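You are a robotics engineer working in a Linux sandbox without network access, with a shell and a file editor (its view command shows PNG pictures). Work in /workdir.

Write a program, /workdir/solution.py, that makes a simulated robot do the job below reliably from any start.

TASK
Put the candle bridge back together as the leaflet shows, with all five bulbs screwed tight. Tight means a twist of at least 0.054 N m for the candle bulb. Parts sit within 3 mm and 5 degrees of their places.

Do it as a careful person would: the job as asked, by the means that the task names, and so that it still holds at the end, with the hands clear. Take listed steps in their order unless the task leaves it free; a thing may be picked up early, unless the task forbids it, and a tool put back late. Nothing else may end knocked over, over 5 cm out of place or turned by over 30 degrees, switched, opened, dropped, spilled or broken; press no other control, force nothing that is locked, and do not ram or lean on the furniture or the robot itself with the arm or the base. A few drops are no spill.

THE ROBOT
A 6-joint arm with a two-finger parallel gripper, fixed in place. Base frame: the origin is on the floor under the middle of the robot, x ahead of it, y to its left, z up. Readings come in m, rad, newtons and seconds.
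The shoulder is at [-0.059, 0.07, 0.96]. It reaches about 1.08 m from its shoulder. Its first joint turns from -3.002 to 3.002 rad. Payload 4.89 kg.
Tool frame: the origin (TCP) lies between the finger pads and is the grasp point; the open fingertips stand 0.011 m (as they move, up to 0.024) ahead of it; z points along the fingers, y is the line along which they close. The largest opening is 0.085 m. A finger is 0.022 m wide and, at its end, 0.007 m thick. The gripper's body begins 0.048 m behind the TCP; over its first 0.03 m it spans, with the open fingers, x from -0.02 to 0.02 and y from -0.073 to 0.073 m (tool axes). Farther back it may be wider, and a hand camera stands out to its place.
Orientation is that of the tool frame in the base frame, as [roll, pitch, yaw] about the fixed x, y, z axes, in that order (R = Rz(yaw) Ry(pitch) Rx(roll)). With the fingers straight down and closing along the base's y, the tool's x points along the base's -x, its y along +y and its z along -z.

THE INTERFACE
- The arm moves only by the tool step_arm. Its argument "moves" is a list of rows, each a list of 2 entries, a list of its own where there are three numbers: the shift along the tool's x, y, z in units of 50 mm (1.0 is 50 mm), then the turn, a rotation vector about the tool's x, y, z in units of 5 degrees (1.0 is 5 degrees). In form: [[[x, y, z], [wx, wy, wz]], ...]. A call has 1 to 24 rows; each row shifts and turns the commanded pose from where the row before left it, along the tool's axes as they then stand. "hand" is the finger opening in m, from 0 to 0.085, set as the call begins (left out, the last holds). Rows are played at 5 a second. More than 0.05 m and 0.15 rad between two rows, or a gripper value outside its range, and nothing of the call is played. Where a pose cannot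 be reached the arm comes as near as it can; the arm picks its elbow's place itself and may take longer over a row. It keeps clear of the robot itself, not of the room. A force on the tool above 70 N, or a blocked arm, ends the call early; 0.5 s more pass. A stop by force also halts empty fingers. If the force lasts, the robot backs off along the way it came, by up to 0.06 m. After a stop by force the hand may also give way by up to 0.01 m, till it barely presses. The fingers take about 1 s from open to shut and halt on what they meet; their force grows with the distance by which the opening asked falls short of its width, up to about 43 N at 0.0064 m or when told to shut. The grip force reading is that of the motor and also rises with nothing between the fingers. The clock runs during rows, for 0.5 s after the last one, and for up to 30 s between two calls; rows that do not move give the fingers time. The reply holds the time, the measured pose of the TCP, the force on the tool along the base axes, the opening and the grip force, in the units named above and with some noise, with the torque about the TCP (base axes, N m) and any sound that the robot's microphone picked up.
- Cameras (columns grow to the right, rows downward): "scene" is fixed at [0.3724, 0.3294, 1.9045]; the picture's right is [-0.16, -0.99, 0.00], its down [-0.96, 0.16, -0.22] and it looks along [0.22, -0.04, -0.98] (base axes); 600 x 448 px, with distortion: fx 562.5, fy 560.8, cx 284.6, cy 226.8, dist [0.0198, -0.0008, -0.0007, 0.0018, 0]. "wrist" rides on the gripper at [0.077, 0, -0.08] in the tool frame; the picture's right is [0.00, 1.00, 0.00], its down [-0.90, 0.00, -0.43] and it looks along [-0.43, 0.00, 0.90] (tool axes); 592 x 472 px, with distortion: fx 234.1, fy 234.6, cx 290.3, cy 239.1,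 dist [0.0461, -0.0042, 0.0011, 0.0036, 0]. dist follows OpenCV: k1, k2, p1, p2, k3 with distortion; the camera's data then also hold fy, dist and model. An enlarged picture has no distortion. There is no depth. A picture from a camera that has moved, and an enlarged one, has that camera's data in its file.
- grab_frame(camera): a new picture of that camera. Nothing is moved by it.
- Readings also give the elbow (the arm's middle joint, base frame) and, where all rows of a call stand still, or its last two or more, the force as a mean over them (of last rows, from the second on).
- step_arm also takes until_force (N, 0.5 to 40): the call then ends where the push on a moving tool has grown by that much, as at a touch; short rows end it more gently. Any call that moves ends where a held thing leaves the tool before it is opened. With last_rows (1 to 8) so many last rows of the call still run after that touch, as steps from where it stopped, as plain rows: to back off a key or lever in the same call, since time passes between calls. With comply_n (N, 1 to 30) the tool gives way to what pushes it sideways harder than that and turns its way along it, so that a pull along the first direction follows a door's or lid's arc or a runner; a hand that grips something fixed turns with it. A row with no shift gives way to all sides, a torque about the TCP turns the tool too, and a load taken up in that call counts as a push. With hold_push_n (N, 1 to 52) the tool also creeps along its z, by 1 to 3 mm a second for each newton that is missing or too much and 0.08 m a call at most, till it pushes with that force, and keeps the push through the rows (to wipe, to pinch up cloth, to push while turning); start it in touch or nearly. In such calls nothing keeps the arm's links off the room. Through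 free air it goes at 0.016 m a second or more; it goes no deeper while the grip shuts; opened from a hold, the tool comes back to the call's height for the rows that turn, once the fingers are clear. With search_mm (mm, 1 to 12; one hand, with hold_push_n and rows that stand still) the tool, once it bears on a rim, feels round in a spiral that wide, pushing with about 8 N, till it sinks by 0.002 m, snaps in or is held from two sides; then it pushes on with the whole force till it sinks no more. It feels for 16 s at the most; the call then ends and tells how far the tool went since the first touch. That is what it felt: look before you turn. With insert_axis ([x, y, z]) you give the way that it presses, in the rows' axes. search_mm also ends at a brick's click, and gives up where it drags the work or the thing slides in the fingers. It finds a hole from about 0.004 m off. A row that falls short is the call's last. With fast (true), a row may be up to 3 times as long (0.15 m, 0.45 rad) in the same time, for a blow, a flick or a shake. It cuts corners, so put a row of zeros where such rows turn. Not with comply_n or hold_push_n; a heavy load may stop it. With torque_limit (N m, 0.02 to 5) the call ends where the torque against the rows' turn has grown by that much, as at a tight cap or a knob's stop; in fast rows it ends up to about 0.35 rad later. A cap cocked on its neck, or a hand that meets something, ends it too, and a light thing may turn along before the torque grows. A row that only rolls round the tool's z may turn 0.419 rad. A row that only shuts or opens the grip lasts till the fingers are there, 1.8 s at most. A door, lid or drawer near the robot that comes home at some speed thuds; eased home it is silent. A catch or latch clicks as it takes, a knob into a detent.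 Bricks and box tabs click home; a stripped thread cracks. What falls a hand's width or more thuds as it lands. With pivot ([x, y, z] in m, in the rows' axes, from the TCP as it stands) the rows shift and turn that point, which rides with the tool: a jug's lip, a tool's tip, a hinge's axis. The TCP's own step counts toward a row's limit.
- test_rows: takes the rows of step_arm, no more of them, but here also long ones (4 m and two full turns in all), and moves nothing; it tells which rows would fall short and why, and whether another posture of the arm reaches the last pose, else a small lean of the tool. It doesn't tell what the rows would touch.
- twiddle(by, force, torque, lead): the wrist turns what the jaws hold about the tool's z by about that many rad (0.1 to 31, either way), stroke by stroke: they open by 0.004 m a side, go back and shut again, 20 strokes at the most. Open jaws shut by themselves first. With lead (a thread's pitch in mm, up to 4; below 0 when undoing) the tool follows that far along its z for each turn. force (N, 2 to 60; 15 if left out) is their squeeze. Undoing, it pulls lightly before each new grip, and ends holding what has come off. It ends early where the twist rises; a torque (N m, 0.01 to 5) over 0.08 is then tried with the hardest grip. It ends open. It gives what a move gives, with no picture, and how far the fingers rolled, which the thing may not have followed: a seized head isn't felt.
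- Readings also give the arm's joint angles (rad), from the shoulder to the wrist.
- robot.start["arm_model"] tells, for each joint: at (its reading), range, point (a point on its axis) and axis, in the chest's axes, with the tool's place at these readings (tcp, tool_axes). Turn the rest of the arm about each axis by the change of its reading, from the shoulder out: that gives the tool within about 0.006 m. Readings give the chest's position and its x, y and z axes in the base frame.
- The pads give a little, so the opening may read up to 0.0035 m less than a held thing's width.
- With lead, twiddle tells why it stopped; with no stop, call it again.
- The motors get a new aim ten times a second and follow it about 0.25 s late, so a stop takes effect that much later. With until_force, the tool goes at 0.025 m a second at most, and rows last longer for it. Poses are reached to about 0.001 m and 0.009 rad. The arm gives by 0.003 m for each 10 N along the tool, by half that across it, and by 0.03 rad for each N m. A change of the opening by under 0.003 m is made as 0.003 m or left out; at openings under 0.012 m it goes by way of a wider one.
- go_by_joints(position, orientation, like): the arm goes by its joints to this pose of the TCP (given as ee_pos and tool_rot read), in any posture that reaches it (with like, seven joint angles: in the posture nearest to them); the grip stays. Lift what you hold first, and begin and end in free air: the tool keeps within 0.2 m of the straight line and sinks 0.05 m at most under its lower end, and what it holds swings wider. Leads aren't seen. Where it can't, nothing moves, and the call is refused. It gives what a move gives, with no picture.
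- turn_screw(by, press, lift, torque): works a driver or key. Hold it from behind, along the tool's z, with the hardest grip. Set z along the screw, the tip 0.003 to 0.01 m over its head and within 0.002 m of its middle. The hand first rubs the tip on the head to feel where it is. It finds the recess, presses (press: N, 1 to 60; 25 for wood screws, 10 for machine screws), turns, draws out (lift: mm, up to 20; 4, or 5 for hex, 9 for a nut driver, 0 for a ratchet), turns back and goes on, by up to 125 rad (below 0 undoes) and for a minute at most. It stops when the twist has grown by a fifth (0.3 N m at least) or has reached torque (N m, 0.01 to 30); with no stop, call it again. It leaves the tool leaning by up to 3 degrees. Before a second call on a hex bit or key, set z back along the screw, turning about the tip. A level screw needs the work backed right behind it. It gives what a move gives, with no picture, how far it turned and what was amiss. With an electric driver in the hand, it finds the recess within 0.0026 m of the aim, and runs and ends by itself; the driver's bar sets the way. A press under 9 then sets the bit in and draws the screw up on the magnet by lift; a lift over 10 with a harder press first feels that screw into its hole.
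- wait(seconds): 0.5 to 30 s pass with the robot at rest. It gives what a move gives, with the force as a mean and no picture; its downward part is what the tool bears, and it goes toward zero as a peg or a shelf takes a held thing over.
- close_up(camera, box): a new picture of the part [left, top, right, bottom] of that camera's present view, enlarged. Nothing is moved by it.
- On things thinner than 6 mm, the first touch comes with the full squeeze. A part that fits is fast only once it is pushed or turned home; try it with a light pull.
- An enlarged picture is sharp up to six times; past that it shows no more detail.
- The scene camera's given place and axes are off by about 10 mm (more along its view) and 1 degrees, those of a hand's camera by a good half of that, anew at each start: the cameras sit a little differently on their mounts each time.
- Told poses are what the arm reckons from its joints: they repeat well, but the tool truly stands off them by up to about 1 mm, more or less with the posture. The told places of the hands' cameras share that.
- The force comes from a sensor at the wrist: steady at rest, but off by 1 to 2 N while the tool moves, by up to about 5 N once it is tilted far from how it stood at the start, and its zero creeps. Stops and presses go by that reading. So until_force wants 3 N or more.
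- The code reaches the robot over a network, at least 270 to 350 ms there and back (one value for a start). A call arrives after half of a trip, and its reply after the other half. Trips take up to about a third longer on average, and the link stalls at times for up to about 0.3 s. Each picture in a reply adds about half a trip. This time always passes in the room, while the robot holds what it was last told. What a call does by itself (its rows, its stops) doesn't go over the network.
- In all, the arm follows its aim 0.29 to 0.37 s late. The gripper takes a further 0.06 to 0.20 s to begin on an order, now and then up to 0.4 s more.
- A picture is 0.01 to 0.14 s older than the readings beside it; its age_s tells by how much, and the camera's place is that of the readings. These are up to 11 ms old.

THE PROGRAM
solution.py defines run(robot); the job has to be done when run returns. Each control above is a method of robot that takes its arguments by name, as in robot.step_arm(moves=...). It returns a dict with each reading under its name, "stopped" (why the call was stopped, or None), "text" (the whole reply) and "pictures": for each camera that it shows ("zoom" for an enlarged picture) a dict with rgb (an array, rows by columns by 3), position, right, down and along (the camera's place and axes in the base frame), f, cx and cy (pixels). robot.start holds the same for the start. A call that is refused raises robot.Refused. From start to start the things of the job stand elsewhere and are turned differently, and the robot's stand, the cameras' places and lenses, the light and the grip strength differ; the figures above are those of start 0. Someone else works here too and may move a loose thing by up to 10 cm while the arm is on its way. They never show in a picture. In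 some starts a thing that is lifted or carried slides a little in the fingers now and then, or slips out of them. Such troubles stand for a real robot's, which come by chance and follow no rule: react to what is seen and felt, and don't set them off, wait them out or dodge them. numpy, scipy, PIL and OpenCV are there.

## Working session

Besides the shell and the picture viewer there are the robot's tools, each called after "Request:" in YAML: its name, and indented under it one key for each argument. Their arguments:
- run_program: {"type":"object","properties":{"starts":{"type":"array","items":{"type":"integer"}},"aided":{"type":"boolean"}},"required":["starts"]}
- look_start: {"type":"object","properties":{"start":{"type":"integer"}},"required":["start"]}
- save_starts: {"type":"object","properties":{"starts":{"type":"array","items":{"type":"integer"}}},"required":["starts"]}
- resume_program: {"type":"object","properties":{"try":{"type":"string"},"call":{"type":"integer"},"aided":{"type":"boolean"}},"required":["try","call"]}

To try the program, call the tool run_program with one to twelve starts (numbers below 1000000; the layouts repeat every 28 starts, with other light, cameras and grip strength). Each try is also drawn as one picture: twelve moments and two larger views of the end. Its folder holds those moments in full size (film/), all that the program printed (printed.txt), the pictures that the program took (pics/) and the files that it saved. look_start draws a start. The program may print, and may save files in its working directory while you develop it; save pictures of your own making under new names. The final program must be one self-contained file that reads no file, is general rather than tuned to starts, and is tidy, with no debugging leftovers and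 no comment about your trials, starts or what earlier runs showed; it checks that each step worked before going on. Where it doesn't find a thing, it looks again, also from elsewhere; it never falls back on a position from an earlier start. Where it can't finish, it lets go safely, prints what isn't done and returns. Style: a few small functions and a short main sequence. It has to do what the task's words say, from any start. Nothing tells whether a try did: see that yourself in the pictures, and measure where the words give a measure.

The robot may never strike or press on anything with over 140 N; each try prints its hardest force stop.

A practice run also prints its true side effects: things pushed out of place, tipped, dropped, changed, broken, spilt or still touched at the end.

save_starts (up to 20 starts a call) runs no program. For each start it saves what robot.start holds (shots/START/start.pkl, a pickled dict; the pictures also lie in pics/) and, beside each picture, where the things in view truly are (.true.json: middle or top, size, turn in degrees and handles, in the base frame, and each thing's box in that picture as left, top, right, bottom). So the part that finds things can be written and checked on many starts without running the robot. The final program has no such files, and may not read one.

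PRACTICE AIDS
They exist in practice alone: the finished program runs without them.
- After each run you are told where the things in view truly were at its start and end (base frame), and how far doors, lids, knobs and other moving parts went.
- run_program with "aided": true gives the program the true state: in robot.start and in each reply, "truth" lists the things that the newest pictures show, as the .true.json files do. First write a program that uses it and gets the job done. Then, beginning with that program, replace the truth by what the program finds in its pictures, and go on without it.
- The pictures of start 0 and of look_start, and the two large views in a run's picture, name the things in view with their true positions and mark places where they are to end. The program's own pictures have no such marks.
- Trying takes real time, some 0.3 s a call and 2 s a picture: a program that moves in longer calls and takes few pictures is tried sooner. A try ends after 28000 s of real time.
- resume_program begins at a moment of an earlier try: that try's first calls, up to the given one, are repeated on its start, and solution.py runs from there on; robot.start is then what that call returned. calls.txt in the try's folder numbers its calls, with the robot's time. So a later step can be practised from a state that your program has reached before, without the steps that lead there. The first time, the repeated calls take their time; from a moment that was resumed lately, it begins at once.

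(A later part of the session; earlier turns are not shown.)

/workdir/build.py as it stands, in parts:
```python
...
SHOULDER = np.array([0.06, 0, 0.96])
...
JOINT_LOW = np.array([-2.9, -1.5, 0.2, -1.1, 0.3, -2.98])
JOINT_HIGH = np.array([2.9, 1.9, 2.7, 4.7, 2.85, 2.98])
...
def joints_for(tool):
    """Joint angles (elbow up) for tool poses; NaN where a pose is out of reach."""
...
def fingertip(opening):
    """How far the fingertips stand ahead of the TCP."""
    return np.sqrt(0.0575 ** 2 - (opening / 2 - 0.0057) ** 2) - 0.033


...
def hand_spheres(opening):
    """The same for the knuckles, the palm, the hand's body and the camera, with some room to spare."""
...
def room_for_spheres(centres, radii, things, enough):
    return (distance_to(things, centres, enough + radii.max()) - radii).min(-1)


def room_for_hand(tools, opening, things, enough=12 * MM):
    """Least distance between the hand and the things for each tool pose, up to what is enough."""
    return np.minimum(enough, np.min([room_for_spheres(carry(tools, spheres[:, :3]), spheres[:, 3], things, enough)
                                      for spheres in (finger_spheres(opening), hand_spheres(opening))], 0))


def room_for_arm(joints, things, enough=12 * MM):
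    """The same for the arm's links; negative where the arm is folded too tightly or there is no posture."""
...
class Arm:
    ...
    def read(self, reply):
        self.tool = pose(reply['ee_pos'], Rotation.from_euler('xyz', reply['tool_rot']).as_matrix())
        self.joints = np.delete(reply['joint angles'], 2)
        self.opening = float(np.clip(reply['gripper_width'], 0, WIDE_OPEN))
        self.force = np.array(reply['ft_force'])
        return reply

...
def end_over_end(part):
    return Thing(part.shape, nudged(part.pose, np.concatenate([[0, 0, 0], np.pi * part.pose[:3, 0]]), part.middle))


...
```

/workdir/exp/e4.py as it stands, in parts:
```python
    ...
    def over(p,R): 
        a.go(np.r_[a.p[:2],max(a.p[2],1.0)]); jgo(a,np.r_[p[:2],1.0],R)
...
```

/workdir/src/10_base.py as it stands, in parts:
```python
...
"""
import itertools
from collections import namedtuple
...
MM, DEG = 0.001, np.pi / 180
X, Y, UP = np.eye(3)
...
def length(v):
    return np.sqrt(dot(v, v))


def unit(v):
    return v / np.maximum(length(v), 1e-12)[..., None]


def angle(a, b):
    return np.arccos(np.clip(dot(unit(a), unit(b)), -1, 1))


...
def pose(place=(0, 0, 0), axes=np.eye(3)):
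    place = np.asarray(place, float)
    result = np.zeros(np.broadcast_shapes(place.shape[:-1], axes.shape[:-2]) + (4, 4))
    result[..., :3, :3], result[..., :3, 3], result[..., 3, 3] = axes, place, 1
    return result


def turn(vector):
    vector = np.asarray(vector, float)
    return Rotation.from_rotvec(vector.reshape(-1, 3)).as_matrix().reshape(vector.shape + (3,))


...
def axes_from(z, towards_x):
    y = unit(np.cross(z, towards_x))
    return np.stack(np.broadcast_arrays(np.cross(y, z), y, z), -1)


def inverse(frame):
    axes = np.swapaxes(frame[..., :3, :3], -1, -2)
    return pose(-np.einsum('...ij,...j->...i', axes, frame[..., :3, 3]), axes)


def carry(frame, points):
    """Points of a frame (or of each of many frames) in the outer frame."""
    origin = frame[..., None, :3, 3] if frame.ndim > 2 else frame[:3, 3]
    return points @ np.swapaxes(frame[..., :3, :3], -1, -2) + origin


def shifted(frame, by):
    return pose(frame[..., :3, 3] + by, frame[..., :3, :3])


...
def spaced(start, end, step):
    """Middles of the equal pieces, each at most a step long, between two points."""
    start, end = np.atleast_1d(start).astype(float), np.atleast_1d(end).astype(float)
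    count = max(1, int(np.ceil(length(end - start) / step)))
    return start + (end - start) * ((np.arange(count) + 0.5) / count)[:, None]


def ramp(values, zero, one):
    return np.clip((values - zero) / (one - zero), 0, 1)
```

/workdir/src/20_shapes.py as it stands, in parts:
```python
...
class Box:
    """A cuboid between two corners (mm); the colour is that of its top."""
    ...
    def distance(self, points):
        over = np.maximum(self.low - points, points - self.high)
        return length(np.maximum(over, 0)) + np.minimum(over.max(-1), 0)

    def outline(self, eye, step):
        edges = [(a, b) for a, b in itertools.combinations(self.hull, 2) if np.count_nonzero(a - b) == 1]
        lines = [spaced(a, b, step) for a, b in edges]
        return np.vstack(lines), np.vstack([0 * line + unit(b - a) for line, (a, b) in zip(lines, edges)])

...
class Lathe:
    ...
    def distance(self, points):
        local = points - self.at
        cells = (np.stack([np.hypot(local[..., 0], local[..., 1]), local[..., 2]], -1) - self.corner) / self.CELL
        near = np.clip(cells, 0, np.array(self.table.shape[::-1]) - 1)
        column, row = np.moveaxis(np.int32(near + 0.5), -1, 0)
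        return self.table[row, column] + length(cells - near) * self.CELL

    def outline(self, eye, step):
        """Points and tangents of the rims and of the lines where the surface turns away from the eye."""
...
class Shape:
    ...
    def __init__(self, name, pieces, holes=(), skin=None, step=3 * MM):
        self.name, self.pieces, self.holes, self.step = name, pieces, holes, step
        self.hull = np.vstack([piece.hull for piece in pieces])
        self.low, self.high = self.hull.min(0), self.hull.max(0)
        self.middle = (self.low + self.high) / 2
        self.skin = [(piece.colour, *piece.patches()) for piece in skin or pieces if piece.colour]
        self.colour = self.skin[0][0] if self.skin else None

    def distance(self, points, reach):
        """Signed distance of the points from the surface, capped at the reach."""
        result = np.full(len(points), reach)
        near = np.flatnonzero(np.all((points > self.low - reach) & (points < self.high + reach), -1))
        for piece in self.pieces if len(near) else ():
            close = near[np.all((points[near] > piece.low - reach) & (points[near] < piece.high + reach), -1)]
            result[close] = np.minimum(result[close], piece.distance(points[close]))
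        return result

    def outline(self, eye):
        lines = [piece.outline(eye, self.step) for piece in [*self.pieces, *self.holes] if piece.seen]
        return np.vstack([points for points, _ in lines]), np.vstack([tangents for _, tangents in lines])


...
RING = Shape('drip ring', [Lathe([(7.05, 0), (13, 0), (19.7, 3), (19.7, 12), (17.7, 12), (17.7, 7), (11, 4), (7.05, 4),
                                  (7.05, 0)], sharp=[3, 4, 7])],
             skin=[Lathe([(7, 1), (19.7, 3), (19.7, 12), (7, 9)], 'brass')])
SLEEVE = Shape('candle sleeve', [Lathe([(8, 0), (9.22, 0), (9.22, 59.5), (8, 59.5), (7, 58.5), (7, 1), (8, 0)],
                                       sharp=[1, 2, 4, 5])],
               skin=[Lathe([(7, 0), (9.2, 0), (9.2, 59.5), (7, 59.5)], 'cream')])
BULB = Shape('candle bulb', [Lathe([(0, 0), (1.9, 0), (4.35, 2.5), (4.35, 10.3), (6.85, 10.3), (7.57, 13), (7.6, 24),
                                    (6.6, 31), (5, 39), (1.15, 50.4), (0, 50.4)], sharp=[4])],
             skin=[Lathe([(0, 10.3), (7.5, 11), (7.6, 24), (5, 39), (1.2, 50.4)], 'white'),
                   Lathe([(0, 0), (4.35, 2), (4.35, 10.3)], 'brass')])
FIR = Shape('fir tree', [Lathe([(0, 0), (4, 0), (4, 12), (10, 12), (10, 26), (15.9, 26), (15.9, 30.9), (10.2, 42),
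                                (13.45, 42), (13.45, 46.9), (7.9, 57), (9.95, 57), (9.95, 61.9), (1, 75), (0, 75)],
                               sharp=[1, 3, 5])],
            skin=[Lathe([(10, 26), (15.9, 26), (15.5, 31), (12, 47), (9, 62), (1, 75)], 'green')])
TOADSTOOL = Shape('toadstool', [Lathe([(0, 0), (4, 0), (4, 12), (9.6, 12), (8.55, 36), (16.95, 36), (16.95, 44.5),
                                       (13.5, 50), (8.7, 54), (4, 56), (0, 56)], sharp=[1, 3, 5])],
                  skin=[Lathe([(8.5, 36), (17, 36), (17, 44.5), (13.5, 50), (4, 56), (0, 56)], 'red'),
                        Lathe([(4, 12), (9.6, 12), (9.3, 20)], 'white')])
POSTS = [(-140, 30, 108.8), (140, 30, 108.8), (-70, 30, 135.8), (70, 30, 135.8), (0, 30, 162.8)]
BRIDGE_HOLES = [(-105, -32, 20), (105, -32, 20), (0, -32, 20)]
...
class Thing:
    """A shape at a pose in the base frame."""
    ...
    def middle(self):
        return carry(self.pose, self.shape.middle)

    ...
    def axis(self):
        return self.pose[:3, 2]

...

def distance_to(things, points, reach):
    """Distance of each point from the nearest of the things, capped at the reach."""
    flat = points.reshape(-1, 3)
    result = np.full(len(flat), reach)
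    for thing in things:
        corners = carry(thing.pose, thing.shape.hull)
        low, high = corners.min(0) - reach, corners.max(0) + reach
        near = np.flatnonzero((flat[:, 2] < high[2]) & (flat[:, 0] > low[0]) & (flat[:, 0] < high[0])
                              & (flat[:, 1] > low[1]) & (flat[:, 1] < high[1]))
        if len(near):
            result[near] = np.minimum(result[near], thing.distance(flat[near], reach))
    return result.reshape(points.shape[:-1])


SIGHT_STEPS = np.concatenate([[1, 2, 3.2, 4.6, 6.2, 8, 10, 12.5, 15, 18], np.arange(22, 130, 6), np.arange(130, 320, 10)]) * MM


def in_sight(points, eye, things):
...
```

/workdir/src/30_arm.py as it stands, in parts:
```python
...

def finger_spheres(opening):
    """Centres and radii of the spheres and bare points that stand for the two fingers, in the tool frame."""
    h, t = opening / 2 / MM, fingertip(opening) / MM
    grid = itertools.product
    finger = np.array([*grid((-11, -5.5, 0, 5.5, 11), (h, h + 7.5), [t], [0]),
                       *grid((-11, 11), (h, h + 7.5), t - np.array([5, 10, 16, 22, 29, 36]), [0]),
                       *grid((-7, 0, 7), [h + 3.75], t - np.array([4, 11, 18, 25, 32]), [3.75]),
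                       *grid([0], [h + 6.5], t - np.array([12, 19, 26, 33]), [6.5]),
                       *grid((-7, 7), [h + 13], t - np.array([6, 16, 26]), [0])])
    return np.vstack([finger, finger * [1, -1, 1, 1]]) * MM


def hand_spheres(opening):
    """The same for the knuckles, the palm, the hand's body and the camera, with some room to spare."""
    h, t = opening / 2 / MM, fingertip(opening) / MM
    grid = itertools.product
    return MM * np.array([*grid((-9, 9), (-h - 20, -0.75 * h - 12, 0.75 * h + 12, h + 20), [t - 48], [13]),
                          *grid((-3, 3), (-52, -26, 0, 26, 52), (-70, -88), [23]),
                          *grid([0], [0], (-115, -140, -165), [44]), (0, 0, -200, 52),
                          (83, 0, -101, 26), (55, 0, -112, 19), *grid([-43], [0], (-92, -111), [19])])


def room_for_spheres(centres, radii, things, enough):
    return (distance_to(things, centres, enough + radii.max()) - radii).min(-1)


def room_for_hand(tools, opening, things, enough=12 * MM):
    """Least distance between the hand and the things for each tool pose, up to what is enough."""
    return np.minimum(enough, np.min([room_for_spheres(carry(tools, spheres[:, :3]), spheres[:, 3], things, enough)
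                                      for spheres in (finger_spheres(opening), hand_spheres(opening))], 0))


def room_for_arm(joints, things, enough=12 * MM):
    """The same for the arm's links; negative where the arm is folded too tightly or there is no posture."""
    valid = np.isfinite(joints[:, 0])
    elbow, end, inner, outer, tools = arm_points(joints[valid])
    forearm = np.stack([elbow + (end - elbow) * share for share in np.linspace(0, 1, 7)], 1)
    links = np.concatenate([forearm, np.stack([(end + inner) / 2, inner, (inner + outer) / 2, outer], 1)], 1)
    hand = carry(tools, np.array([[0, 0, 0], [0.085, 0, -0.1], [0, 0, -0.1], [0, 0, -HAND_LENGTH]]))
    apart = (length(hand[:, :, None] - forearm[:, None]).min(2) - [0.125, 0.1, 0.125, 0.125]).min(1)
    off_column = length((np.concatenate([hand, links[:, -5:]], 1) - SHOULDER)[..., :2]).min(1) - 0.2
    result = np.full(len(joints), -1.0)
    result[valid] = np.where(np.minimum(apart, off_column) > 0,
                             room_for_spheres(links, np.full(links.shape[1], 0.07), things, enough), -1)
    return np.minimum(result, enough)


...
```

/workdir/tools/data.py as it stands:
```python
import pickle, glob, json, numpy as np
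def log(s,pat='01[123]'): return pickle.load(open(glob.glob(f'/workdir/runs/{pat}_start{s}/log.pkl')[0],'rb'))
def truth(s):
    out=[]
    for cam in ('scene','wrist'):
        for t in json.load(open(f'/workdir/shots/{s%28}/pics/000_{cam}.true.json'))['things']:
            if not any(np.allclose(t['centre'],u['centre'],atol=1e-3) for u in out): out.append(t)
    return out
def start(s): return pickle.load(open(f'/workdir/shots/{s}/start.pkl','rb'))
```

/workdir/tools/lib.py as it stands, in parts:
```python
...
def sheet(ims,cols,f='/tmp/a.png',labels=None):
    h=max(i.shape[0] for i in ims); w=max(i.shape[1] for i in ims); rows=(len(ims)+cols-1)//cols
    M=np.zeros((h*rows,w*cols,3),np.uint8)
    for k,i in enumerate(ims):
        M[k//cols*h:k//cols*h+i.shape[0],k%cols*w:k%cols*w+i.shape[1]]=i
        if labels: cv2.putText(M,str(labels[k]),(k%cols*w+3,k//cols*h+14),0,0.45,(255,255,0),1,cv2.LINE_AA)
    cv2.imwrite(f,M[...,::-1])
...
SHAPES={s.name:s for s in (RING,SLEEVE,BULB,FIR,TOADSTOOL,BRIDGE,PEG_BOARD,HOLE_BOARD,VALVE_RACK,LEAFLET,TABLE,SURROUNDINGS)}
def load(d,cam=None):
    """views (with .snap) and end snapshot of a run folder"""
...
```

```bash
cd /workdir && cat > src/75_grasp.py <<'E'

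# ---------------------------------------------------------------- planning grasps and releases

# A grip is the tool's pose in the frame of the held part. Bands are the stretches (from, to, radius in mm)
# that the pads can hold; a part can be put in its place only when held by its first band.
BANDS = {RING: [(3, 12, 19.7)], SLEEVE: [(0, 59.5, 9.22)], BULB: [(13, 24, 7.6), (2.5, 10.3, 4.35)],
         FIR: [(26, 31, 15.9), (12, 26, 10), (42, 47, 13.45), (57, 62, 9.95)], TOADSTOOL: [(36, 44.5, 16.95), (12, 36, 9.3)]}
ASIDE_LEANS = {RING: [0, 90], SLEEVE: [0, 90], BULB: [90], FIR: [99], TOADSTOOL: [70]}
STEEPEST = 62 * DEG
LIFT, HOVER, LET_GO = 80 * MM, 22 * MM, 8 * MM

Grasp = namedtuple('Grasp', 'cost frame grip width opening')


class Seat(namedtuple('Seat', 'shape x y entry depth')):
    """A place on the bridge (mm): where a part's foot meets it, and how much lower the part ends."""

    def frame(self, bridge, sunk=None):
        return bridge.pose @ pose(np.array([self.x, self.y, self.entry - (self.depth if sunk is None else sunk / MM)]) * MM)

    def __str__(self):
        return f'{self.shape.name} at {self.x:+d} mm'


SEATS = [*[Seat(shape, *post, depth) for shape, depth in ((RING, 64), (SLEEVE, 60), (BULB, 10.3)) for post in POSTS],
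         *[Seat(shape, *place, 12) for shape, place in zip((FIR, FIR, TOADSTOOL), BRIDGE_HOLES)]]


def spins(count):
    return pose(axes=turn(UP * np.linspace(0, 2 * np.pi, count, endpoint=False)[:, None]))


def tilt(tools):
    return angle(tools[..., :3, 2], -UP)


def grips_at(points, axes, side, depth, width):
    """Grips that have points of a part this far beside the pads' middle and behind their tips."""
    on_pad = np.column_stack([side, 0 * side, fingertip(width) - depth])
    return pose(points - np.einsum('nij,nj->ni', axes, on_pad), axes)


def crosswise_grips(shape, low, high, radius):
    """Grips across one band of a part, with their costs."""
    slant, station, side, depth = np.array(list(itertools.product(
        np.arange(-170, 181, 10) * DEG, spaced(low, high, 12 * MM)[:, 0], np.array([0, -4, 4, -7, 7]) * MM, np.array([2, 4, 6, 9, 14]) * MM))).T
    grips = grips_at(station[:, None] * UP, turn(Y * (np.pi - slant)[:, None]), side, depth, 2 * radius)
    tip = fingertip(2 * radius)
    line = carry(inverse(grips), spaced(low * UP, high * UP, 0.5 * MM))
    touching = 0.5 * MM * np.sum((np.abs(line[..., 0]) < 10 * MM) & (np.abs(line[..., 2] - tip + 18 * MM) < 17 * MM), 1)
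    rims = np.vstack([spaced(a, b, 1 * MM) for a, b in shape.pieces[0].sides])
    centres = carry(inverse(grips), rims[:, 1:] * UP)
    off_pad = np.hypot(np.maximum(np.abs(centres[..., 0]) - 12 * MM, 0), np.maximum(centres[..., 2] - tip - 1 * MM, 0))
    wider = np.any(rims[:, 0] ** 2 - off_pad ** 2 > (radius + 0.5 * MM) ** 2, 1)
    body = hand_spheres(2 * radius)
    clear = room_for_spheres(carry(grips, body[:, :3]), body[:, 3], [Thing(shape, pose())], 5 * MM) > 1 * MM
    cost = (1.5 * ramp(touching, min(high - low, 16 * MM), 0) + 0.03 * np.abs(side) / MM + 0.04 * (14 - depth / MM)
            + 0.01 * np.abs(station - max(low, high - 12 * MM)) / MM)
    keep = clear & ~wider & (touching >= 4 * MM)
    return grips[keep], np.full(keep.sum(), 2 * radius), cost[keep]


def lengthwise_grips(shape):
    """Grips from end to end of a slender part, with their costs."""
    skew, roll, side, depth = np.array(list(itertools.product(
        np.arange(-18, 19, 6) * DEG, np.arange(-30, 31, 15) * DEG, np.arange(-8, 9, 2) * MM, np.array([3.5, 5.5]) * MM))).T
    span = shape.high[2]
    widths = span * np.cos(skew) + 3 * MM * np.abs(np.sin(skew))
    axes = turn(Y * np.pi / 2) @ turn(UP * (np.pi / 2 + skew)[:, None]) @ turn(Y * roll[:, None])
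    axes = np.concatenate([axes, axes @ turn(np.pi * UP)])
    skew, roll, side, depth, widths = np.tile([skew, roll, side, depth, widths], 2)
    reach = np.abs(side) + span / 2 * np.abs(np.sin(skew))
    cost = 0.5 + 0.1 * reach / MM + 2 * np.abs(skew) + np.abs(roll) + 0.2 * (5.5 - depth / MM)
    keep = reach < 8.5 * MM
    return grips_at(span / 2 * UP, axes, side, depth, widths)[keep], widths[keep], cost[keep]


@functools.cache
def grips_for(shape, for_seat):
    """Grips, their widths and their costs: those by which a part can be seated, or all by which it can be moved."""
    families = [crosswise_grips(shape, *np.array(band) * MM) for band in BANDS[shape][:1 if for_seat else None]]
    if shape in (BULB, SLEEVE) and not for_seat:
        families.append(lengthwise_grips(shape))
    grips, widths, costs = (np.concatenate(column) for column in zip(*families))
    if not for_seat:
        return grips, widths, costs
    keep = tilt(grips) < STEEPEST
    return grips[keep], widths[keep], costs[keep] + (tilt(grips[keep]) / STEEPEST) ** 2


def way_up(tools):
    """The most upright direction along which the fingers slide off a part."""
    closing = tools[..., :3, 1]
    return unit(UP - closing * closing[..., 2:])


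def room_above(tools, ways, heights, opening, things):
    """Least room for hand and arm while the tool rises along some ways to these heights."""
    room = np.full(len(tools), np.inf)
    for height in heights:
        alive = np.flatnonzero(room > 0)
        raised = shifted(tools[alive], height * ways[alive])
        room[alive] = np.minimum(room[alive], room_for_hand(raised, opening, things))
        if height in (heights[0], heights[-1]):
            room[alive] = np.minimum(room[alive], room_for_arm(joints_for(raised), things))
    return room


def cheapest(prior, extra, batch=150):
    """Index and cost of the best option; the extra cost is worked out only while an option can still win."""
    order = np.argsort(prior)[:np.isfinite(prior).sum()]
    best, lowest = None, np.inf
    while len(order) and prior[order[0]] < lowest - 0.1:
        some, order, batch = order[:batch], order[batch:], min(2 * batch, 2000)
        costs = prior[some] + extra(some, lowest - prior[some])
        if costs.min() < lowest:
            best, lowest = some[costs.argmin()], costs.min()
    return best, lowest


def best_release(frames, costs, grip, width, rise, things):
    """The best of some poses in which a held part can be brought down from a height and let go; and its cost."""
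    tools = frames @ grip
    joints = joints_for(tools)
    margin = np.minimum(joints - JOINT_LOW, JOINT_HIGH - joints).min(1)
    prior = np.where(np.isfinite(margin) & (tilt(tools) < STEEPEST + 8 * DEG), costs + ramp(margin, 0.4, 0), np.inf)

    def extra(some, _):
        heights = np.linspace(0, rise, 8)
        low = np.minimum(*(room_for_hand(tools[some], opening, things) for opening in (width, width + LET_GO)))
        room = room_above(tools[some], 0 * tools[some, 0, :3] + UP, heights[1:], width + LET_GO, things)
        return np.where((low > 1 * MM) & (room > 1.5 * MM), ramp(low, 6 * MM, 0) + 2 * ramp(room, 12 * MM, 0), np.inf)

    best, cost = cheapest(prior, extra, 36)
    return (None if best is None else frames[best]), cost


def release_on_seat(seat, bridge, grip, width, things):
    """The best pose in which to let go of a part at its seat: fully home if the hand has room for that."""
    depth = 5 * MM if seat.shape is BULB else seat.depth * MM
    shorts = [short for short in np.array([0, 4, 10, 20, 30]) * MM if short < 0.5 * depth]
    frames = np.concatenate([seat.frame(bridge, depth - short) @ spins(36) for short in shorts])
    return best_release(frames, np.repeat(shorts, 36) / (15 * MM), grip, width, depth + HOVER + 30 * MM, things)


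def free_spots(table, things, count=12):
    """Places on the table, best first, that are far from other things and within easy reach."""
    spots = carry(table.pose, np.array(list(itertools.product(np.arange(0.12, 1, 0.02), np.arange(0.07, 0.55, 0.02), [0]))))
    others = [thing for thing in things if thing is not table]
    room = np.minimum(*(distance_to(others, spots + height * UP, 0.11) for height in (10 * MM, 80 * MM)))
    cost = -room + 0.5 * np.maximum(np.abs(length((spots - SHOULDER)[:, :2]) - 0.6) - 0.12, 0)
    cost[room < 45 * MM] = np.inf
    return spots[np.argsort(cost)[:min(count, np.isfinite(cost).sum())]]


def release_aside(shape, spots, grip, width, things):
    """The best pose in which to lay a part down at one of the spots."""
    leans = ASIDE_LEANS[shape] + [0] * (shape is SLEEVE)
    attitudes = np.concatenate([pose(axes=turn(X * lean * DEG)) @ spins(24 if lean else 1) for lean in ASIDE_LEANS[shape]])
    hulls = carry(attitudes, shape.hull)
    attitudes = shifted(attitudes, -carry(attitudes, shape.middle[None])[:, 0] * [1, 1, 0] - hulls[..., 2].min(1)[:, None] * UP)
    attitudes = attitudes[tilt(attitudes @ grip) < STEEPEST]
    frames = (pose(spots)[:, None, None] @ spins(8)[:, None] @ attitudes).reshape(-1, 4, 4)
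    costs = (tilt(frames @ grip) / STEEPEST) ** 2 + 2 * np.abs((frames @ grip)[:, 2, 1]) + np.abs(frames[:, :2, 2]).sum(1) / 2
    return best_release(frames, costs, grip, width, LIFT, things) if len(frames) else (None, np.inf)


def plan_grasp(part, things, for_seat, release_cost):
    """The best grasp of a part among the things; release_cost(grip, width) tells what a grip costs later on."""
    grips, widths, costs = grips_for(part.shape, for_seat)
    others = [thing for thing in things if thing is not part]
    level = np.cross(UP + 1e-6 * X, part.axis)
    ends = [part, end_over_end(part)] if part.shape is SLEEVE and part.axis[2] < 0.9 else [part]
    frames = np.concatenate([pose(end.pose[:3, 3], axes_from(end.axis, np.cross(level, end.axis))) @ spins(24) for end in ends])
    frame_of, grip_of = np.indices((len(frames), len(grips))).reshape(2, -1)
    upright = (frames[:, 2, :3] @ grips[:, :3, 2].T).ravel() < -np.cos(STEEPEST)
    frame_of, grip_of = frame_of[upright], grip_of[upright]
    tools = frames[frame_of] @ grips[grip_of]
    joints = joints_for(tools)
    margin = np.minimum(joints - JOINT_LOW, JOINT_HIGH - joints).min(1)
    prior = costs[grip_of] + (tilt(tools) / STEEPEST) ** 2 + 2 * np.abs(tools[:, 2, 1]) + 0.5 * ramp(margin, 0.4, 0)
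    later = functools.cache(lambda index: release_cost(grips[index], widths[index]))
    openings = np.zeros(len(tools))

    def extra(some, allowed):
        result = np.full(len(some), np.inf)
        for width in np.unique(widths[grip_of[some]]):
            alive = np.flatnonzero(widths[grip_of[some]] == width)
            alive = alive[room_for_hand(tools[some[alive]], width, others, 2 * MM) > 1.2 * MM]
            for gap, price in (1.5 * MM, 1.2), (2.5 * MM, 0.6), (5 * MM, 0):
                low = room_for_hand(tools[some[alive]], width + 2 * gap, others, 3 * MM)
                alive, low = alive[low > 1.2 * MM], low[low > 1.2 * MM]
                at = tools[some[alive]]
                room = room_above(at, way_up(at), np.array([4, 10, 17, 25, 35, 48, 63, 80]) * MM, width + 2 * gap, others)
                cost = np.where(room > 1.2 * MM, price + 0.3 * ramp(low, 2.5 * MM, 1 * MM) + 1.5 * ramp(room, 5 * MM, 1 * MM), np.inf)
                better = cost < result[alive]
                result[alive[better]], openings[some[alive[better]]] = cost[better], width + 2 * gap
        total, best = np.full(len(some), np.inf), (allowed + prior[some]).min()
        for k in np.argsort(result + prior[some])[:np.isfinite(result).sum()]:
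            if result[k] + prior[some[k]] < best - 0.3:
                total[k] = result[k] + later(grip_of[some[k]])
                best = min(best, total[k] + prior[some[k]])
        return total

    best, cost = cheapest(np.where(np.isfinite(prior), prior, np.inf), extra)
    return None if best is None else Grasp(cost, frames[frame_of[best]], grips[grip_of[best]], widths[grip_of[best]], openings[best])
E
sed -i 's/^import itertools/import functools\nimport itertools/' src/10_base.py
cat > /tmp/t1.py <<'E'
exec(open('/workdir/tools/lib.py').read())
lay=pickle.load(open('/tmp/lay.pkl','rb'))
print(type(lay), {k:type(v) for k,v in lay.items()} if isinstance(lay,dict) else len(lay))
for s in BANDS:
    t=time.time(); print(s.name,len(grips_for(s,True)[0]),len(grips_for(s,False)[0]),time.time()-t)
v=lay[0]; print([type(x) for x in v] if not isinstance(v,dict) else v.keys())
E
python3 --version; python3 /tmp/t1.py
```

```text
Python 3.13.15
<class 'dict'> {0: <class 'tuple'>, 9: <class 'tuple'>, 1: <class 'tuple'>, 21: <class 'tuple'>, 20: <class 'tuple'>, 23: <class 'tuple'>, 10: <class 'tuple'>}
drip ring 325 900 0.008078336715698242
candle sleeve 1268 4288 0.08349490165710449
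candle bulb 325 1440 0.01143336296081543
fir tree 290 911 0.027776241302490234
toadstool 325 1016 0.021864652633666992
[<class 'list'>, <class 'list'>]
```

```bash
cd /workdir && cat > /tmp/t1.py <<'E'
exec(open('/workdir/tools/lib.py').read())
lay=pickle.load(open('/tmp/lay.pkl','rb'))
for st,(F,L) in lay.items():
    F=[Thing(SHAPES[n],p) for n,p in F]; L=[Thing(SHAPES[n],p) for n,p in L]; bridge,table=F[0],F[5]; placed=[]; out=[]
    for p in L:
        if p.shape is RING and p.axis[2]<-0.5: p.pose=end_over_end(p).pose
    for seat in SEATS:
        t=time.time(); T=F+L+placed; res=[]
        for p in [p for p in L if p.shape is seat.shape]:
            O=[q for q in T if q is not p]
            g=plan_grasp(p,T,True,lambda grip,w:release_on_seat(seat,bridge,grip,w,O)[1]); res.append((g.cost if g else 50,p,g,'D'))
        if not res: out.append('none'); continue
        c,p,g,k=min(res,key=lambda r:r[0])
        if not g:
            spots=free_spots(table,T); res=[]
            for p in [p for p in L if p.shape is seat.shape]:
                O=[q for q in T if q is not p]
                g=plan_grasp(p,T,False,lambda grip,w:release_aside(p.shape,spots,grip,w,O)[1]); res.append((g.cost if g else 50,p,g,'A'))
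            c,p,g,k=min(res,key=lambda r:r[0])
        if g:
            s='%s%s %.1f t%d/%d w%d+%.1f'%(seat.shape.name.split()[-1][:2],k,c,tilt(g.frame@g.grip)/DEG,tilt(g.grip)/DEG,g.width*1e3,(g.opening-g.width)*500)
            if k=='D': s+=' up%d'%((release_on_seat(seat,bridge,g.grip,g.width,[q for q in T if q is not p])[0][2,3]-seat.frame(bridge)[2,3])*1e3+.5)
        else: s='%s FAIL'%seat.shape.name
        out.append(s+' %.0fs'%(time.time()-t)); L.remove(p); placed.append(Thing(seat.shape,seat.frame(bridge)))
    print(st,' | '.join(out))
E
python3 /tmp/t1.py
```

```text
Still running in the background as job /tmp/bash_jobs.1000/8da7006eedac (pid 3650).
```

```bash
cat /tmp/bash_jobs.1000/8da7006eedac/stdout /tmp/bash_jobs.1000/8da7006eedac/stderr; kill -- -$(cat /tmp/bash_jobs.1000/8da7006eedac/pid); cd /workdir; cat > /tmp/t2.py <<'E'
exec(open('/workdir/tools/lib.py').read())
import cProfile,pstats
lay=pickle.load(open('/tmp/lay.pkl','rb'))
F,L=lay[0]
F=[Thing(SHAPES[n],p) for n,p in F]; L=[Thing(SHAPES[n],p) for n,p in L]; bridge,table=F[0],F[5]; T=F+L
p=L[0]; O=[q for q in T if q is not p]; seat=SEATS[0]; n=[0]
def rc(grip,w):
    t=time.time(); c=release_on_seat(seat,bridge,grip,w,O)[1]; n[0]+=1
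    if n[0]<12: print('rel',tilt(grip)/DEG,c,time.time()-t,flush=True)
    if n[0]>30: raise KeyboardInterrupt
    return c
pr=cProfile.Profile(); pr.enable()
try: g=plan_grasp(p,T,True,rc); print(g)
except KeyboardInterrupt: pass
pr.disable(); pstats.Stats(pr).sort_stats('cumtime').print_stats(12)
E
timeout 100 python3 /tmp/t2.py | cut -c1-150
```

```text
rel 9.999999999999975 0.32489349439753434 0.12678074836730957
rel 9.999999999999975 0.32489349439753434 0.05029773712158203
Grasp(cost=np.float64(1.06925581360699), frame=array([[-0.249,  0.969,  0.002,  0.841],
       [-0.969, -0.249,  0.009,  0.458],
       [ 0.009, -0.   ,  1.   ,  0.741],
       [ 0.   ,  0.   ,  0.   ,  1.   ]]), grip=array([[-0.985,  0.   , -0.174,  0.003],
       [ 0.   ,  1.   ,  0.   ,  0.   ],
       [ 0.174,  0.   , -0.985,  0.026],
       [ 0.   ,  0.   ,  0.   ,  1.   ]]), width=np.float64(0.0394), opening=np.float64(0.0494))
         342575 function calls (342533 primitive calls) in 0.841 seconds

   Ordered by: cumulative time
   List reduced from 219 to 12 due to restriction <12>

   ncalls  tottime  percall  cumtime  percall filename:lineno(function)
        1    0.001    0.001    0.840    0.840 /workdir/build.py:1210(plan_grasp)
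      3/1    0.000    0.000    0.831    0.831 /workdir/build.py:1151(cheapest)
        4    0.001    0.000    0.831    0.208 /workdir/build.py:1227(extra)
      309    0.002    0.000    0.782    0.003 /workdir/build.py:393(room_for_spheres)
      139    0.001    0.000    0.780    0.006 /workdir/build.py:397(room_for_hand)
      309    0.167    0.001    0.778    0.003 /workdir/build.py:289(distance_to)
       15    0.001    0.000    0.603    0.040 /workdir/build.py:1139(room_above)
      652    0.001    0.000    0.482    0.001 /workdir/build.py:285(distance)
      652    0.242    0.000    0.450    0.001 /workdir/build.py:202(distance)
    20285    0.199    0.000    0.199    0.000 {method 'reduce' of 'numpy.ufunc' objects}
        2    0.000    0.000    0.177    0.089 /workdir/build.py:1224(<lambda>)
        2    0.000    0.000    0.177    0.089 /tmp/t2.py:7(rc)
```

```bash
cd /workdir && python3 - <<'E'
import re
p='src/20_shapes.py'; s=open(p).read()
old=s[s.index('def distance_to('):s.index('SIGHT_STEPS')]
new='''def distance_to(things, points, reach):
    """Distance of each point from the nearest of the things, capped at the reach."""
    flat = points.reshape(-1, 3)
    result = np.full(len(flat), reach)
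    x, y, z = columns = np.ascontiguousarray(flat.T)
    least, most = columns.min(1, initial=np.inf), columns.max(1, initial=-np.inf)
    for thing in things:
        corners = thing.pose[:3, :3] @ thing.shape.corners.T + thing.pose[:3, 3:]
        low, high = corners.min(1) - reach, corners.max(1) + reach
        if np.all(low < most) and np.all(high > least):
            near = np.flatnonzero((z < high[2]) & (x > low[0]) & (x < high[0]) & (y > low[1]) & (y < high[1]))
            if len(near):
                result[near] = np.minimum(result[near], thing.distance(flat[near], reach))
    return result.reshape(points.shape[:-1])


'''
s=s.replace(old,new)
s=s.replace('''        self.middle = (self.low + self.high) / 2
''','''        self.middle, self.corners = (self.low + self.high) / 2, Box(self.low / MM, self.high / MM).hull
''')
old=s[s.index('        result = np.full(len(points), reach)\n        near = np.flatnonzero(np.all'):s.index('    def outline(self, eye):')]
new='''        result = np.full(len(points), reach)
        x, y, z = np.ascontiguousarray(points.T)
        for piece in self.pieces:
            low, high = piece.low - reach, piece.high + reach
            near = np.flatnonzero((x > low[0]) & (x < high[0]) & (y > low[1]) & (y < high[1]) & (z > low[2]) & (z < high[2]))
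            if len(near):
                result[near] = np.minimum(result[near], piece.distance(points[near]))
        return result

'''
s=s.replace(old,new)
s=s.replace('''        over = np.maximum(self.low - points, points - self.high)
        return length(np.maximum(over, 0)) + np.minimum(over.max(-1), 0)''','''        over = np.maximum(self.low - points, points - self.high)
        return length(np.maximum(over, 0)) + np.minimum(functools.reduce(np.maximum, over.T), 0)''')
open(p,'w').write(s)
p='src/30_arm.py'; s=open(p).read()
old=s[s.index('def finger_spheres('):s.index('def room_for_arm(')]
new='''def finger_spheres(opening):
    """Centres and radii of the spheres and bare points that stand for the fingers: their corners, and the rest."""
    h, t = opening / 2 / MM, fingertip(opening) / MM
    grid = itertools.product
    corners = [*grid((-11, 11), [h + 7.5], [t], [0]), *grid((-7, 7), [h + 13], [t - 6], [0])]
    rest = [*grid((-11, -5.5, 0, 5.5, 11), [h], [t], [0]), *grid((-5.5, 0, 5.5), [h + 7.5], [t], [0]),
            *grid((-11, 11), (h, h + 7.5), t - np.array([5, 10, 16, 22, 29, 36]), [0]),
            *grid((-7, 0, 7), [h + 3.75], t - np.array([4, 11, 18, 25, 32]), [3.75]),
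            *grid([0], [h + 6.5], t - np.array([12, 19, 26, 33]), [6.5]),
            *grid((-7, 7), [h + 13], t - np.array([16, 26]), [0])]
    return [np.vstack([finger, np.array(finger) * [1, -1, 1, 1]]) * MM for finger in (corners, rest)]


def hand_spheres(opening):
    """The same for the knuckles, the palm, the hand's body and the camera, with some room to spare."""
    h, t = opening / 2 / MM, fingertip(opening) / MM
    grid = itertools.product
    return MM * np.array([*grid((-9, 9), (-h - 20, -0.75 * h - 12, 0.75 * h + 12, h + 20), [t - 48], [13]),
                          *grid((-3, 3), (-52, -26, 0, 26, 52), (-70, -88), [23]),
                          *grid([0], [0], (-115, -140, -165), [44]), (0, 0, -200, 52),
                          (83, 0, -101, 26), (55, 0, -112, 19), *grid([-43], [0], (-92, -111), [19])])


def room_for_spheres(centres, radii, things, enough):
    return (distance_to(things, centres, enough + radii.max()) - radii).min(-1)


def room_for_hand(tools, opening, things, enough=12 * MM):
    """Least distance between the hand and the things for each tool pose, up to what is enough; negative in touch."""
    room = np.full(len(tools), enough)
    corners, fingers = finger_spheres(opening)
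    for spheres in corners, hand_spheres(opening), fingers:
        free = room > 0
        room[free] = np.minimum(room[free], room_for_spheres(carry(tools[free], spheres[:, :3]), spheres[:, 3], things, enough))
    return room


'''
s=s.replace(old,new); open(p,'w').write(s)
p='src/75_grasp.py'; s=open(p).read()
s=s.replace('''            alive = alive[room_for_hand(tools[some[alive]], width, others, 2 * MM) > 1.2 * MM]
            for gap, price in (1.5 * MM, 1.2), (2.5 * MM, 0.6), (5 * MM, 0):
                low = room_for_hand(tools[some[alive]], width + 2 * gap, others, 3 * MM)
                alive, low = alive[low > 1.2 * MM], low[low > 1.2 * MM]
                at = tools[some[alive]]
                room = room_above(at, way_up(at), np.array([4, 10, 17, 25, 35, 48, 63, 80]) * MM, width + 2 * gap, others)
''','''            for gap, price in (1.5 * MM, 1.2), (2.5 * MM, 0.6), (5 * MM, 0):
                low = room_for_hand(tools[some[alive]], width + 2 * gap, others, 3 * MM)
                alive, low = alive[low > 1.2 * MM], low[low > 1.2 * MM]
                at = tools[some[alive]]
                room = room_above(at, way_up(at), np.array([4, 10, 17, 25, 35, 48, 63, 80]) * MM, width + 2 * gap, others, 5 * MM)
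''')
s=s.replace('def room_above(tools, ways, heights, opening, things):','def room_above(tools, ways, heights, opening, things, enough=12 * MM):')
s=s.replace('room_for_hand(raised, opening, things))','room_for_hand(raised, opening, things, enough))')
s=s.replace('room[alive] = np.minimum(room[alive], room_for_arm(joints_for(raised), things))','room[alive] = np.minimum(room[alive], room_for_arm(joints_for(raised), things, enough))')
open(p,'w').write(s)
E
sed -i "s/        out.append(s+/        print('   ',s,'%.1f'%(time.time()-t),flush=True) if len(sys.argv)>2 else 0; out.append(s+/; s/^for st,(F,L) in lay.items():/for st in eval(sys.argv[1]):\n    F,L=lay[st]/" /tmp/t1.py; timeout 200 python3 /tmp/t1.py [0] v
```

```text
    riD 0.7 t0/0 w39+5.0 up4 1.0
    riD 0.7 t0/0 w39+5.0 up4 0.8
    riD 0.9 t0/0 w39+5.0 up4 0.5
    riD 1.5 t19/20 w39+5.0 up4 0.3
    riD 1.7 t29/29 w39+5.0 up4 0.1
    slD 1.5 t0/0 w18+5.0 up0 92.8
    slD 1.5 t0/0 w18+5.0 up0 77.2
```

```bash
cd /workdir && python3 - <<'E'
p='src/75_grasp.py'; s=open(p).read()
old=s[s.index('def cheapest('):s.index('def release_on_seat(')]
new='''def cheapest(prior, extra, batch, patience):
    """Index and cost of a good option. Extra costs are worked out batch by batch, in the order of the prior ones."""
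    order = np.argsort(prior)[:np.isfinite(prior).sum()]
    best, lowest = None, np.inf
    while len(order) and patience and prior[order[0]] < lowest - 0.2:
        some, order = order[:batch], order[batch:]
        costs = prior[some] + extra(some)
        if costs.min() < lowest:
            best, lowest = some[costs.argmin()], costs.min()
        patience -= best is not None
        batch *= 1 if best is not None or batch > 2000 else 2
    return best, lowest


def strain(tools):
    """What tool poses cost by their nearness to the joints' limits; without end where they are out of reach."""
    joints = joints_for(tools)
    margin = np.minimum(joints - JOINT_LOW, JOINT_HIGH - joints).min(1)
    return np.where(np.isfinite(margin), 0.5 * ramp(margin, 0.4, 0), np.inf)


def best_release(frames, costs, grip, width, rise, things):
    """The best of some poses in which a held part can be brought down from a height and let go; and its cost."""
    tools, body = frames @ grip, hand_spheres(width)

    def extra(some):
        low = room_for_hand(tools[some], width + LET_GO, things, 3 * MM)
        cost, at = np.full(len(some), np.inf), tools[some[low > 1 * MM]]
        room = room_above(at, 0 * at[:, 0, :3] + UP, np.linspace(rise / 7, rise, 7), width + LET_GO, things, 6 * MM)
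        spare = room_for_spheres(carry(at, body[:, :3]), body[:, 3], things, 25 * MM)
        cost[low > 1 * MM] = np.where(room > 1.5 * MM, 2 * ramp(room, 6 * MM, 0) + ramp(spare, 25 * MM, 0), np.inf)
        return cost + ramp(low, 3 * MM, 0)

    best, cost = cheapest(costs + strain(tools), extra, 36, 3)
    return (None if best is None else frames[best]), cost


'''
s=s.replace(old,new)
old=s[s.index('    joints = joints_for(tools)\n    margin = np.minimum(joints - JOINT_LOW, JOINT_HIGH - joints).min(1)\n    prior = costs[grip_of]'):]
new='''    prior = costs[grip_of] + (tilt(tools) / STEEPEST) ** 2 + 2 * np.abs(tools[:, 2, 1]) + strain(tools)
    later = functools.cache(lambda index: release_cost(grips[index], widths[index]))
    openings = np.zeros(len(tools))

    def extra(some):
        now, total = np.full((2, len(some)), np.inf)
        for width in np.unique(widths[grip_of[some]]):
            alike = np.flatnonzero(widths[grip_of[some]] == width)
            now[alike], openings[some[alike]] = best_openings(tools[some[alike]], width, others)
        for k in np.argsort(now + prior[some])[:np.isfinite(now).sum()]:
            total[k] = now[k] + later(grip_of[some[k]])
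            if len(np.unique(grip_of[some[np.isfinite(total)]])) > 2:
                break
        return total

    best, cost = cheapest(prior, extra, 200, 4)
    return None if best is None else Grasp(cost, frames[frame_of[best]], grips[grip_of[best]], widths[grip_of[best]], openings[best])
'''
s=s.replace(old,new)
s=s.replace('def plan_grasp(','''def best_openings(tools, width, things):
    """For each grasp of a part of this width: what the lack of room costs, and the opening to come in with."""
    costs, openings, alive = np.full(len(tools), np.inf), np.zeros(len(tools)), np.arange(len(tools))
    for gap, price in (1.5 * MM, 1.2), (2.5 * MM, 0.6), (5 * MM, 0):
        low = room_for_hand(tools[alive], width + 2 * gap, things, 3 * MM)
        alive, low = alive[low > 1.2 * MM], low[low > 1.2 * MM]
        room = room_above(tools[alive], way_up(tools[alive]), np.array([4, 12, 22, 35, 55, 80]) * MM, width + 2 * gap, things, 5 * MM)
        cost = np.where(room > 1.2 * MM, price + 0.3 * ramp(low, 2.5 * MM, 1 * MM) + 1.5 * ramp(room, 5 * MM, 1 * MM), np.inf)
        better = cost < costs[alive]
        costs[alive[better]], openings[alive[better]] = cost[better], width + 2 * gap
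    return costs, openings


def plan_grasp(''')
s=s.replace("spaced(low, high, 12 * MM)[:, 0]","spaced(low, high, 20 * MM)[:, 0]")
s=s.replace("    leans = ASIDE_LEANS[shape] + [0] * (shape is SLEEVE)\n","")
open(p,'w').write(s)
E
timeout 300 python3 /tmp/t1.py [0] v | head -18
```

```text
    riD 1.1 t0/0 w39+5.0 up0 1.6
    riD 1.1 t0/0 w39+5.0 up0 1.3
    riD 1.3 t0/0 w39+5.0 up0 0.9
    riD 1.8 t19/20 w39+5.0 up0 0.4
    riD 2.1 t29/29 w39+5.0 up0 0.2
    slD 0.4 t0/0 w18+5.0 up0 0.6
    slD 0.4 t0/0 w18+5.0 up0 0.4
    slD 0.4 t0/0 w18+5.0 up0 0.3
    slD 0.4 t0/0 w18+5.0 up0 0.2
    slD 0.4 t0/0 w18+5.0 up0 0.1
    buD 2.2 t49/39 w15+5.0 up5 0.4
    buD 2.9 t29/59 w15+2.5 up5 0.4
    buA 1.0 t0/90 w50+5.0 1.2
    buA 1.4 t0/90 w50+5.0 1.0
    buA 2.4 t0/90 w50+5.0 0.5
    trD 0.5 t19/20 w31+5.0 up4 0.9
    trD 0.5 t9/9 w31+5.0 up0 0.4
    toD 0.3 t19/20 w33+5.0 up0 0.4
```

```bash
cd /workdir && (timeout 500 python3 /tmp/t1.py [9,1,21] > /tmp/o1 &  timeout 500 python3 /tmp/t1.py [20,23,10] > /tmp/o2; wait); cat /tmp/o1 /tmp/o2 | sed 's/ up0//g; s/ [01]s//g'
```

```text
9 riD 1.1 t0/0 w39+5.0 2s | riD 1.1 t1/0 w39+5.0 2s | riD 1.2 t0/0 w39+5.0 | riD 1.3 t0/0 w39+5.0 | riD 1.5 t9/9 w39+5.0 | slD 0.4 t0/0 w18+5.0 | slD 0.4 t0/0 w18+5.0 | slD 0.4 t0/0 w18+5.0 | slD 0.4 t0/0 w18+5.0 | slD 2.0 t29/59 w18+5.0 | buD 1.1 t5/49 w15+5.0 up5 | buD 2.2 t29/59 w15+5.0 up5 | buD 2.3 t29/59 w15+5.0 up5 | buA 1.3 t10/99 w15+5.0 | buA 1.5 t15/90 w50+5.0 | trD 1.6 t6/59 w31+5.0 | trD 3.8 t41/59 w31+5.0 up4 | toD 0.3 t19/20 w33+5.0
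1 riD 1.1 t0/0 w39+5.0 2s | riD 1.1 t0/0 w39+5.0 | riD 1.1 t1/0 w39+5.0 | riD 1.3 t3/19 w39+5.0 | riD 1.3 t10/9 w39+5.0 | slD 0.4 t0/0 w18+5.0 | slD 0.4 t0/0 w18+5.0 | slD 0.4 t0/0 w18+5.0 | slD 0.4 t0/0 w18+5.0 | slD 0.4 t0/0 w18+5.0 | buD 1.9 t59/29 w15+5.0 up5 | buD 2.4 t29/59 w15+5.0 up5 | buA 3.4 t3/90 w15+2.5 | candle bulb FAIL | candle bulb FAIL | trD 0.3 t9/9 w31+5.0 | trD 0.3 t10/9 w31+5.0 | toD 0.7 t30/40 w33+5.0
21 riD 1.1 t0/0 w39+5.0 2s | riD 1.1 t0/0 w39+5.0 2s | riD 1.1 t0/0 w39+5.0 | riD 1.4 t20/9 w39+5.0 | riD 1.4 t9/9 w39+5.0 | slD 0.4 t0/0 w18+5.0 | slD 0.4 t0/0 w18+5.0 | slD 0.4 t0/0 w18+5.0 | slD 0.4 t0/0 w18+5.0 | slD 0.4 t0/0 w18+5.0 | buD 2.1 t39/50 w15+5.0 up5 | buD 2.6 t39/49 w15+5.0 up5 | buA 1.2 t10/99 w15+5.0 | buA 1.4 t9/100 w15+5.0 | none | trD 0.4 t10/9 w31+5.0 | trD 0.4 t10/9 w31+5.0 up4 | toD 0.5 t21/20 w33+5.0
20 riD 1.1 t0/0 w39+5.0 2s | riD 1.2 t1/0 w39+5.0 | riD 1.3 t0/0 w39+5.0 | riD 1.4 t9/9 w39+5.0 | riD 2.0 t29/29 w39+5.0 | slD 0.4 t0/0 w18+5.0 | slD 0.4 t0/0 w18+5.0 | slD 0.4 t0/0 w18+5.0 | slD 0.5 t9/9 w18+5.0 | slD 0.6 t19/20 w18+5.0 | buD 2.1 t38/50 w15+5.0 up5 | buD 3.1 t29/59 w15+5.0 up5 | buA 2.7 t1/90 w48+5.0 2s | candle bulb FAIL | candle bulb FAIL | trD 0.4 t10/9 w31+5.0 up4 | fir tree FAIL | toD 0.3 t19/20 w33+5.0
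23 riD 1.2 t0/0 w39+5.0 2s | riD 1.1 t1/0 w39+5.0 | riD 1.3 t1/0 w39+5.0 | riD 1.5 t10/9 w39+5.0 | riD 1.9 t19/20 w39+5.0 | slD 0.5 t8/9 w18+5.0 | slD 0.4 t0/0 w18+5.0 | slD 0.4 t0/0 w18+5.0 | slD 0.4 t0/0 w18+5.0 | slD 2.3 t30/59 w18+5.0 | buD 2.2 t39/50 w15+5.0 up5 | buD 2.4 t26/59 w15+5.0 up5 | buA 1.3 t1/90 w50+5.0 2s | buA 1.4 t0/90 w50+5.0 | buA 3.0 t0/90 w49+5.0 | trD 0.6 t20/20 w31+5.0 up4 | trD 0.8 t10/9 w31+5.0 | toD 0.3 t19/20 w33+5.0
10 riD 1.1 t0/0 w39+5.0 | riD 1.1 t0/0 w39+5.0 | riD 1.7 t20/20 w39+5.0 | riD 2.4 t30/29 w39+5.0 | riD 2.6 t40/40 w39+5.0 | slD 0.4 t0/0 w18+5.0 | slD 0.4 t0/0 w18+5.0 | slD 0.4 t0/0 w18+5.0 | slD 0.4 t0/0 w18+5.0 | slD 0.4 t0/0 w18+5.0 | buD 2.1 t39/49 w15+5.0 up5 | buD 2.2 t39/49 w15+5.0 up5 | buA 1.1 t2/90 w50+5.0 | buA 3.6 t14/93 w49+5.0 | candle bulb FAIL | trD 0.4 t10/9 w31+5.0 up4 | trD 0.4 t9/9 w31+5.0 up4 | toD 0.3 t20/20 w33+5.0
```

```bash
cd /workdir && cat > /tmp/t3.py <<'E'
exec(open('/workdir/tools/lib.py').read())
lay=pickle.load(open('/tmp/lay.pkl','rb')); ims=[]
for st,run in ((1,'017_start1'),(20,'014_start20'),(10,'015_start10'),(0,'017_start0')):
    F,L=lay[st]; F=[Thing(SHAPES[n],p) for n,p in F]; L=[Thing(SHAPES[n],p) for n,p in L]
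    V,end=load(run); B=[p for p in L if p.shape is BULB]; c=np.mean([p.middle for p in B],0)
    im=np.full((520,520,3),60,np.uint8); Ti=inverse(F[5].pose); c=carry(Ti,c)
    uv=lambda P:np.int32((carry(Ti,P)[:,:2]-c[:2])*[1200,-1200]+260)
    for t in F[:4]+L:
        for pc in t.shape.pieces:
            h=cv2.convexHull(uv(carry(t.pose,pc.hull))); cv2.polylines(im,[h],True,(255,255,255) if t.shape is BULB else (255,200,100) if t in F else (100,255,100),1,cv2.LINE_AA)
        if t in L: cv2.putText(im,'%d/%d'%(angle(t.axis,UP)/DEG,(t.middle[2]-F[5].pose[2,3])*1e3),tuple(int(v) for v in uv(t.middle[None])[0]+[12,0]),0,0.35,(0,255,255))
    cv2.putText(im,str(st),(5,20),0,0.6,(255,255,0)); ims.append(im)
sheet(ims,2)
E
python3 /tmp/t3.py
```

```text
(no output)
```

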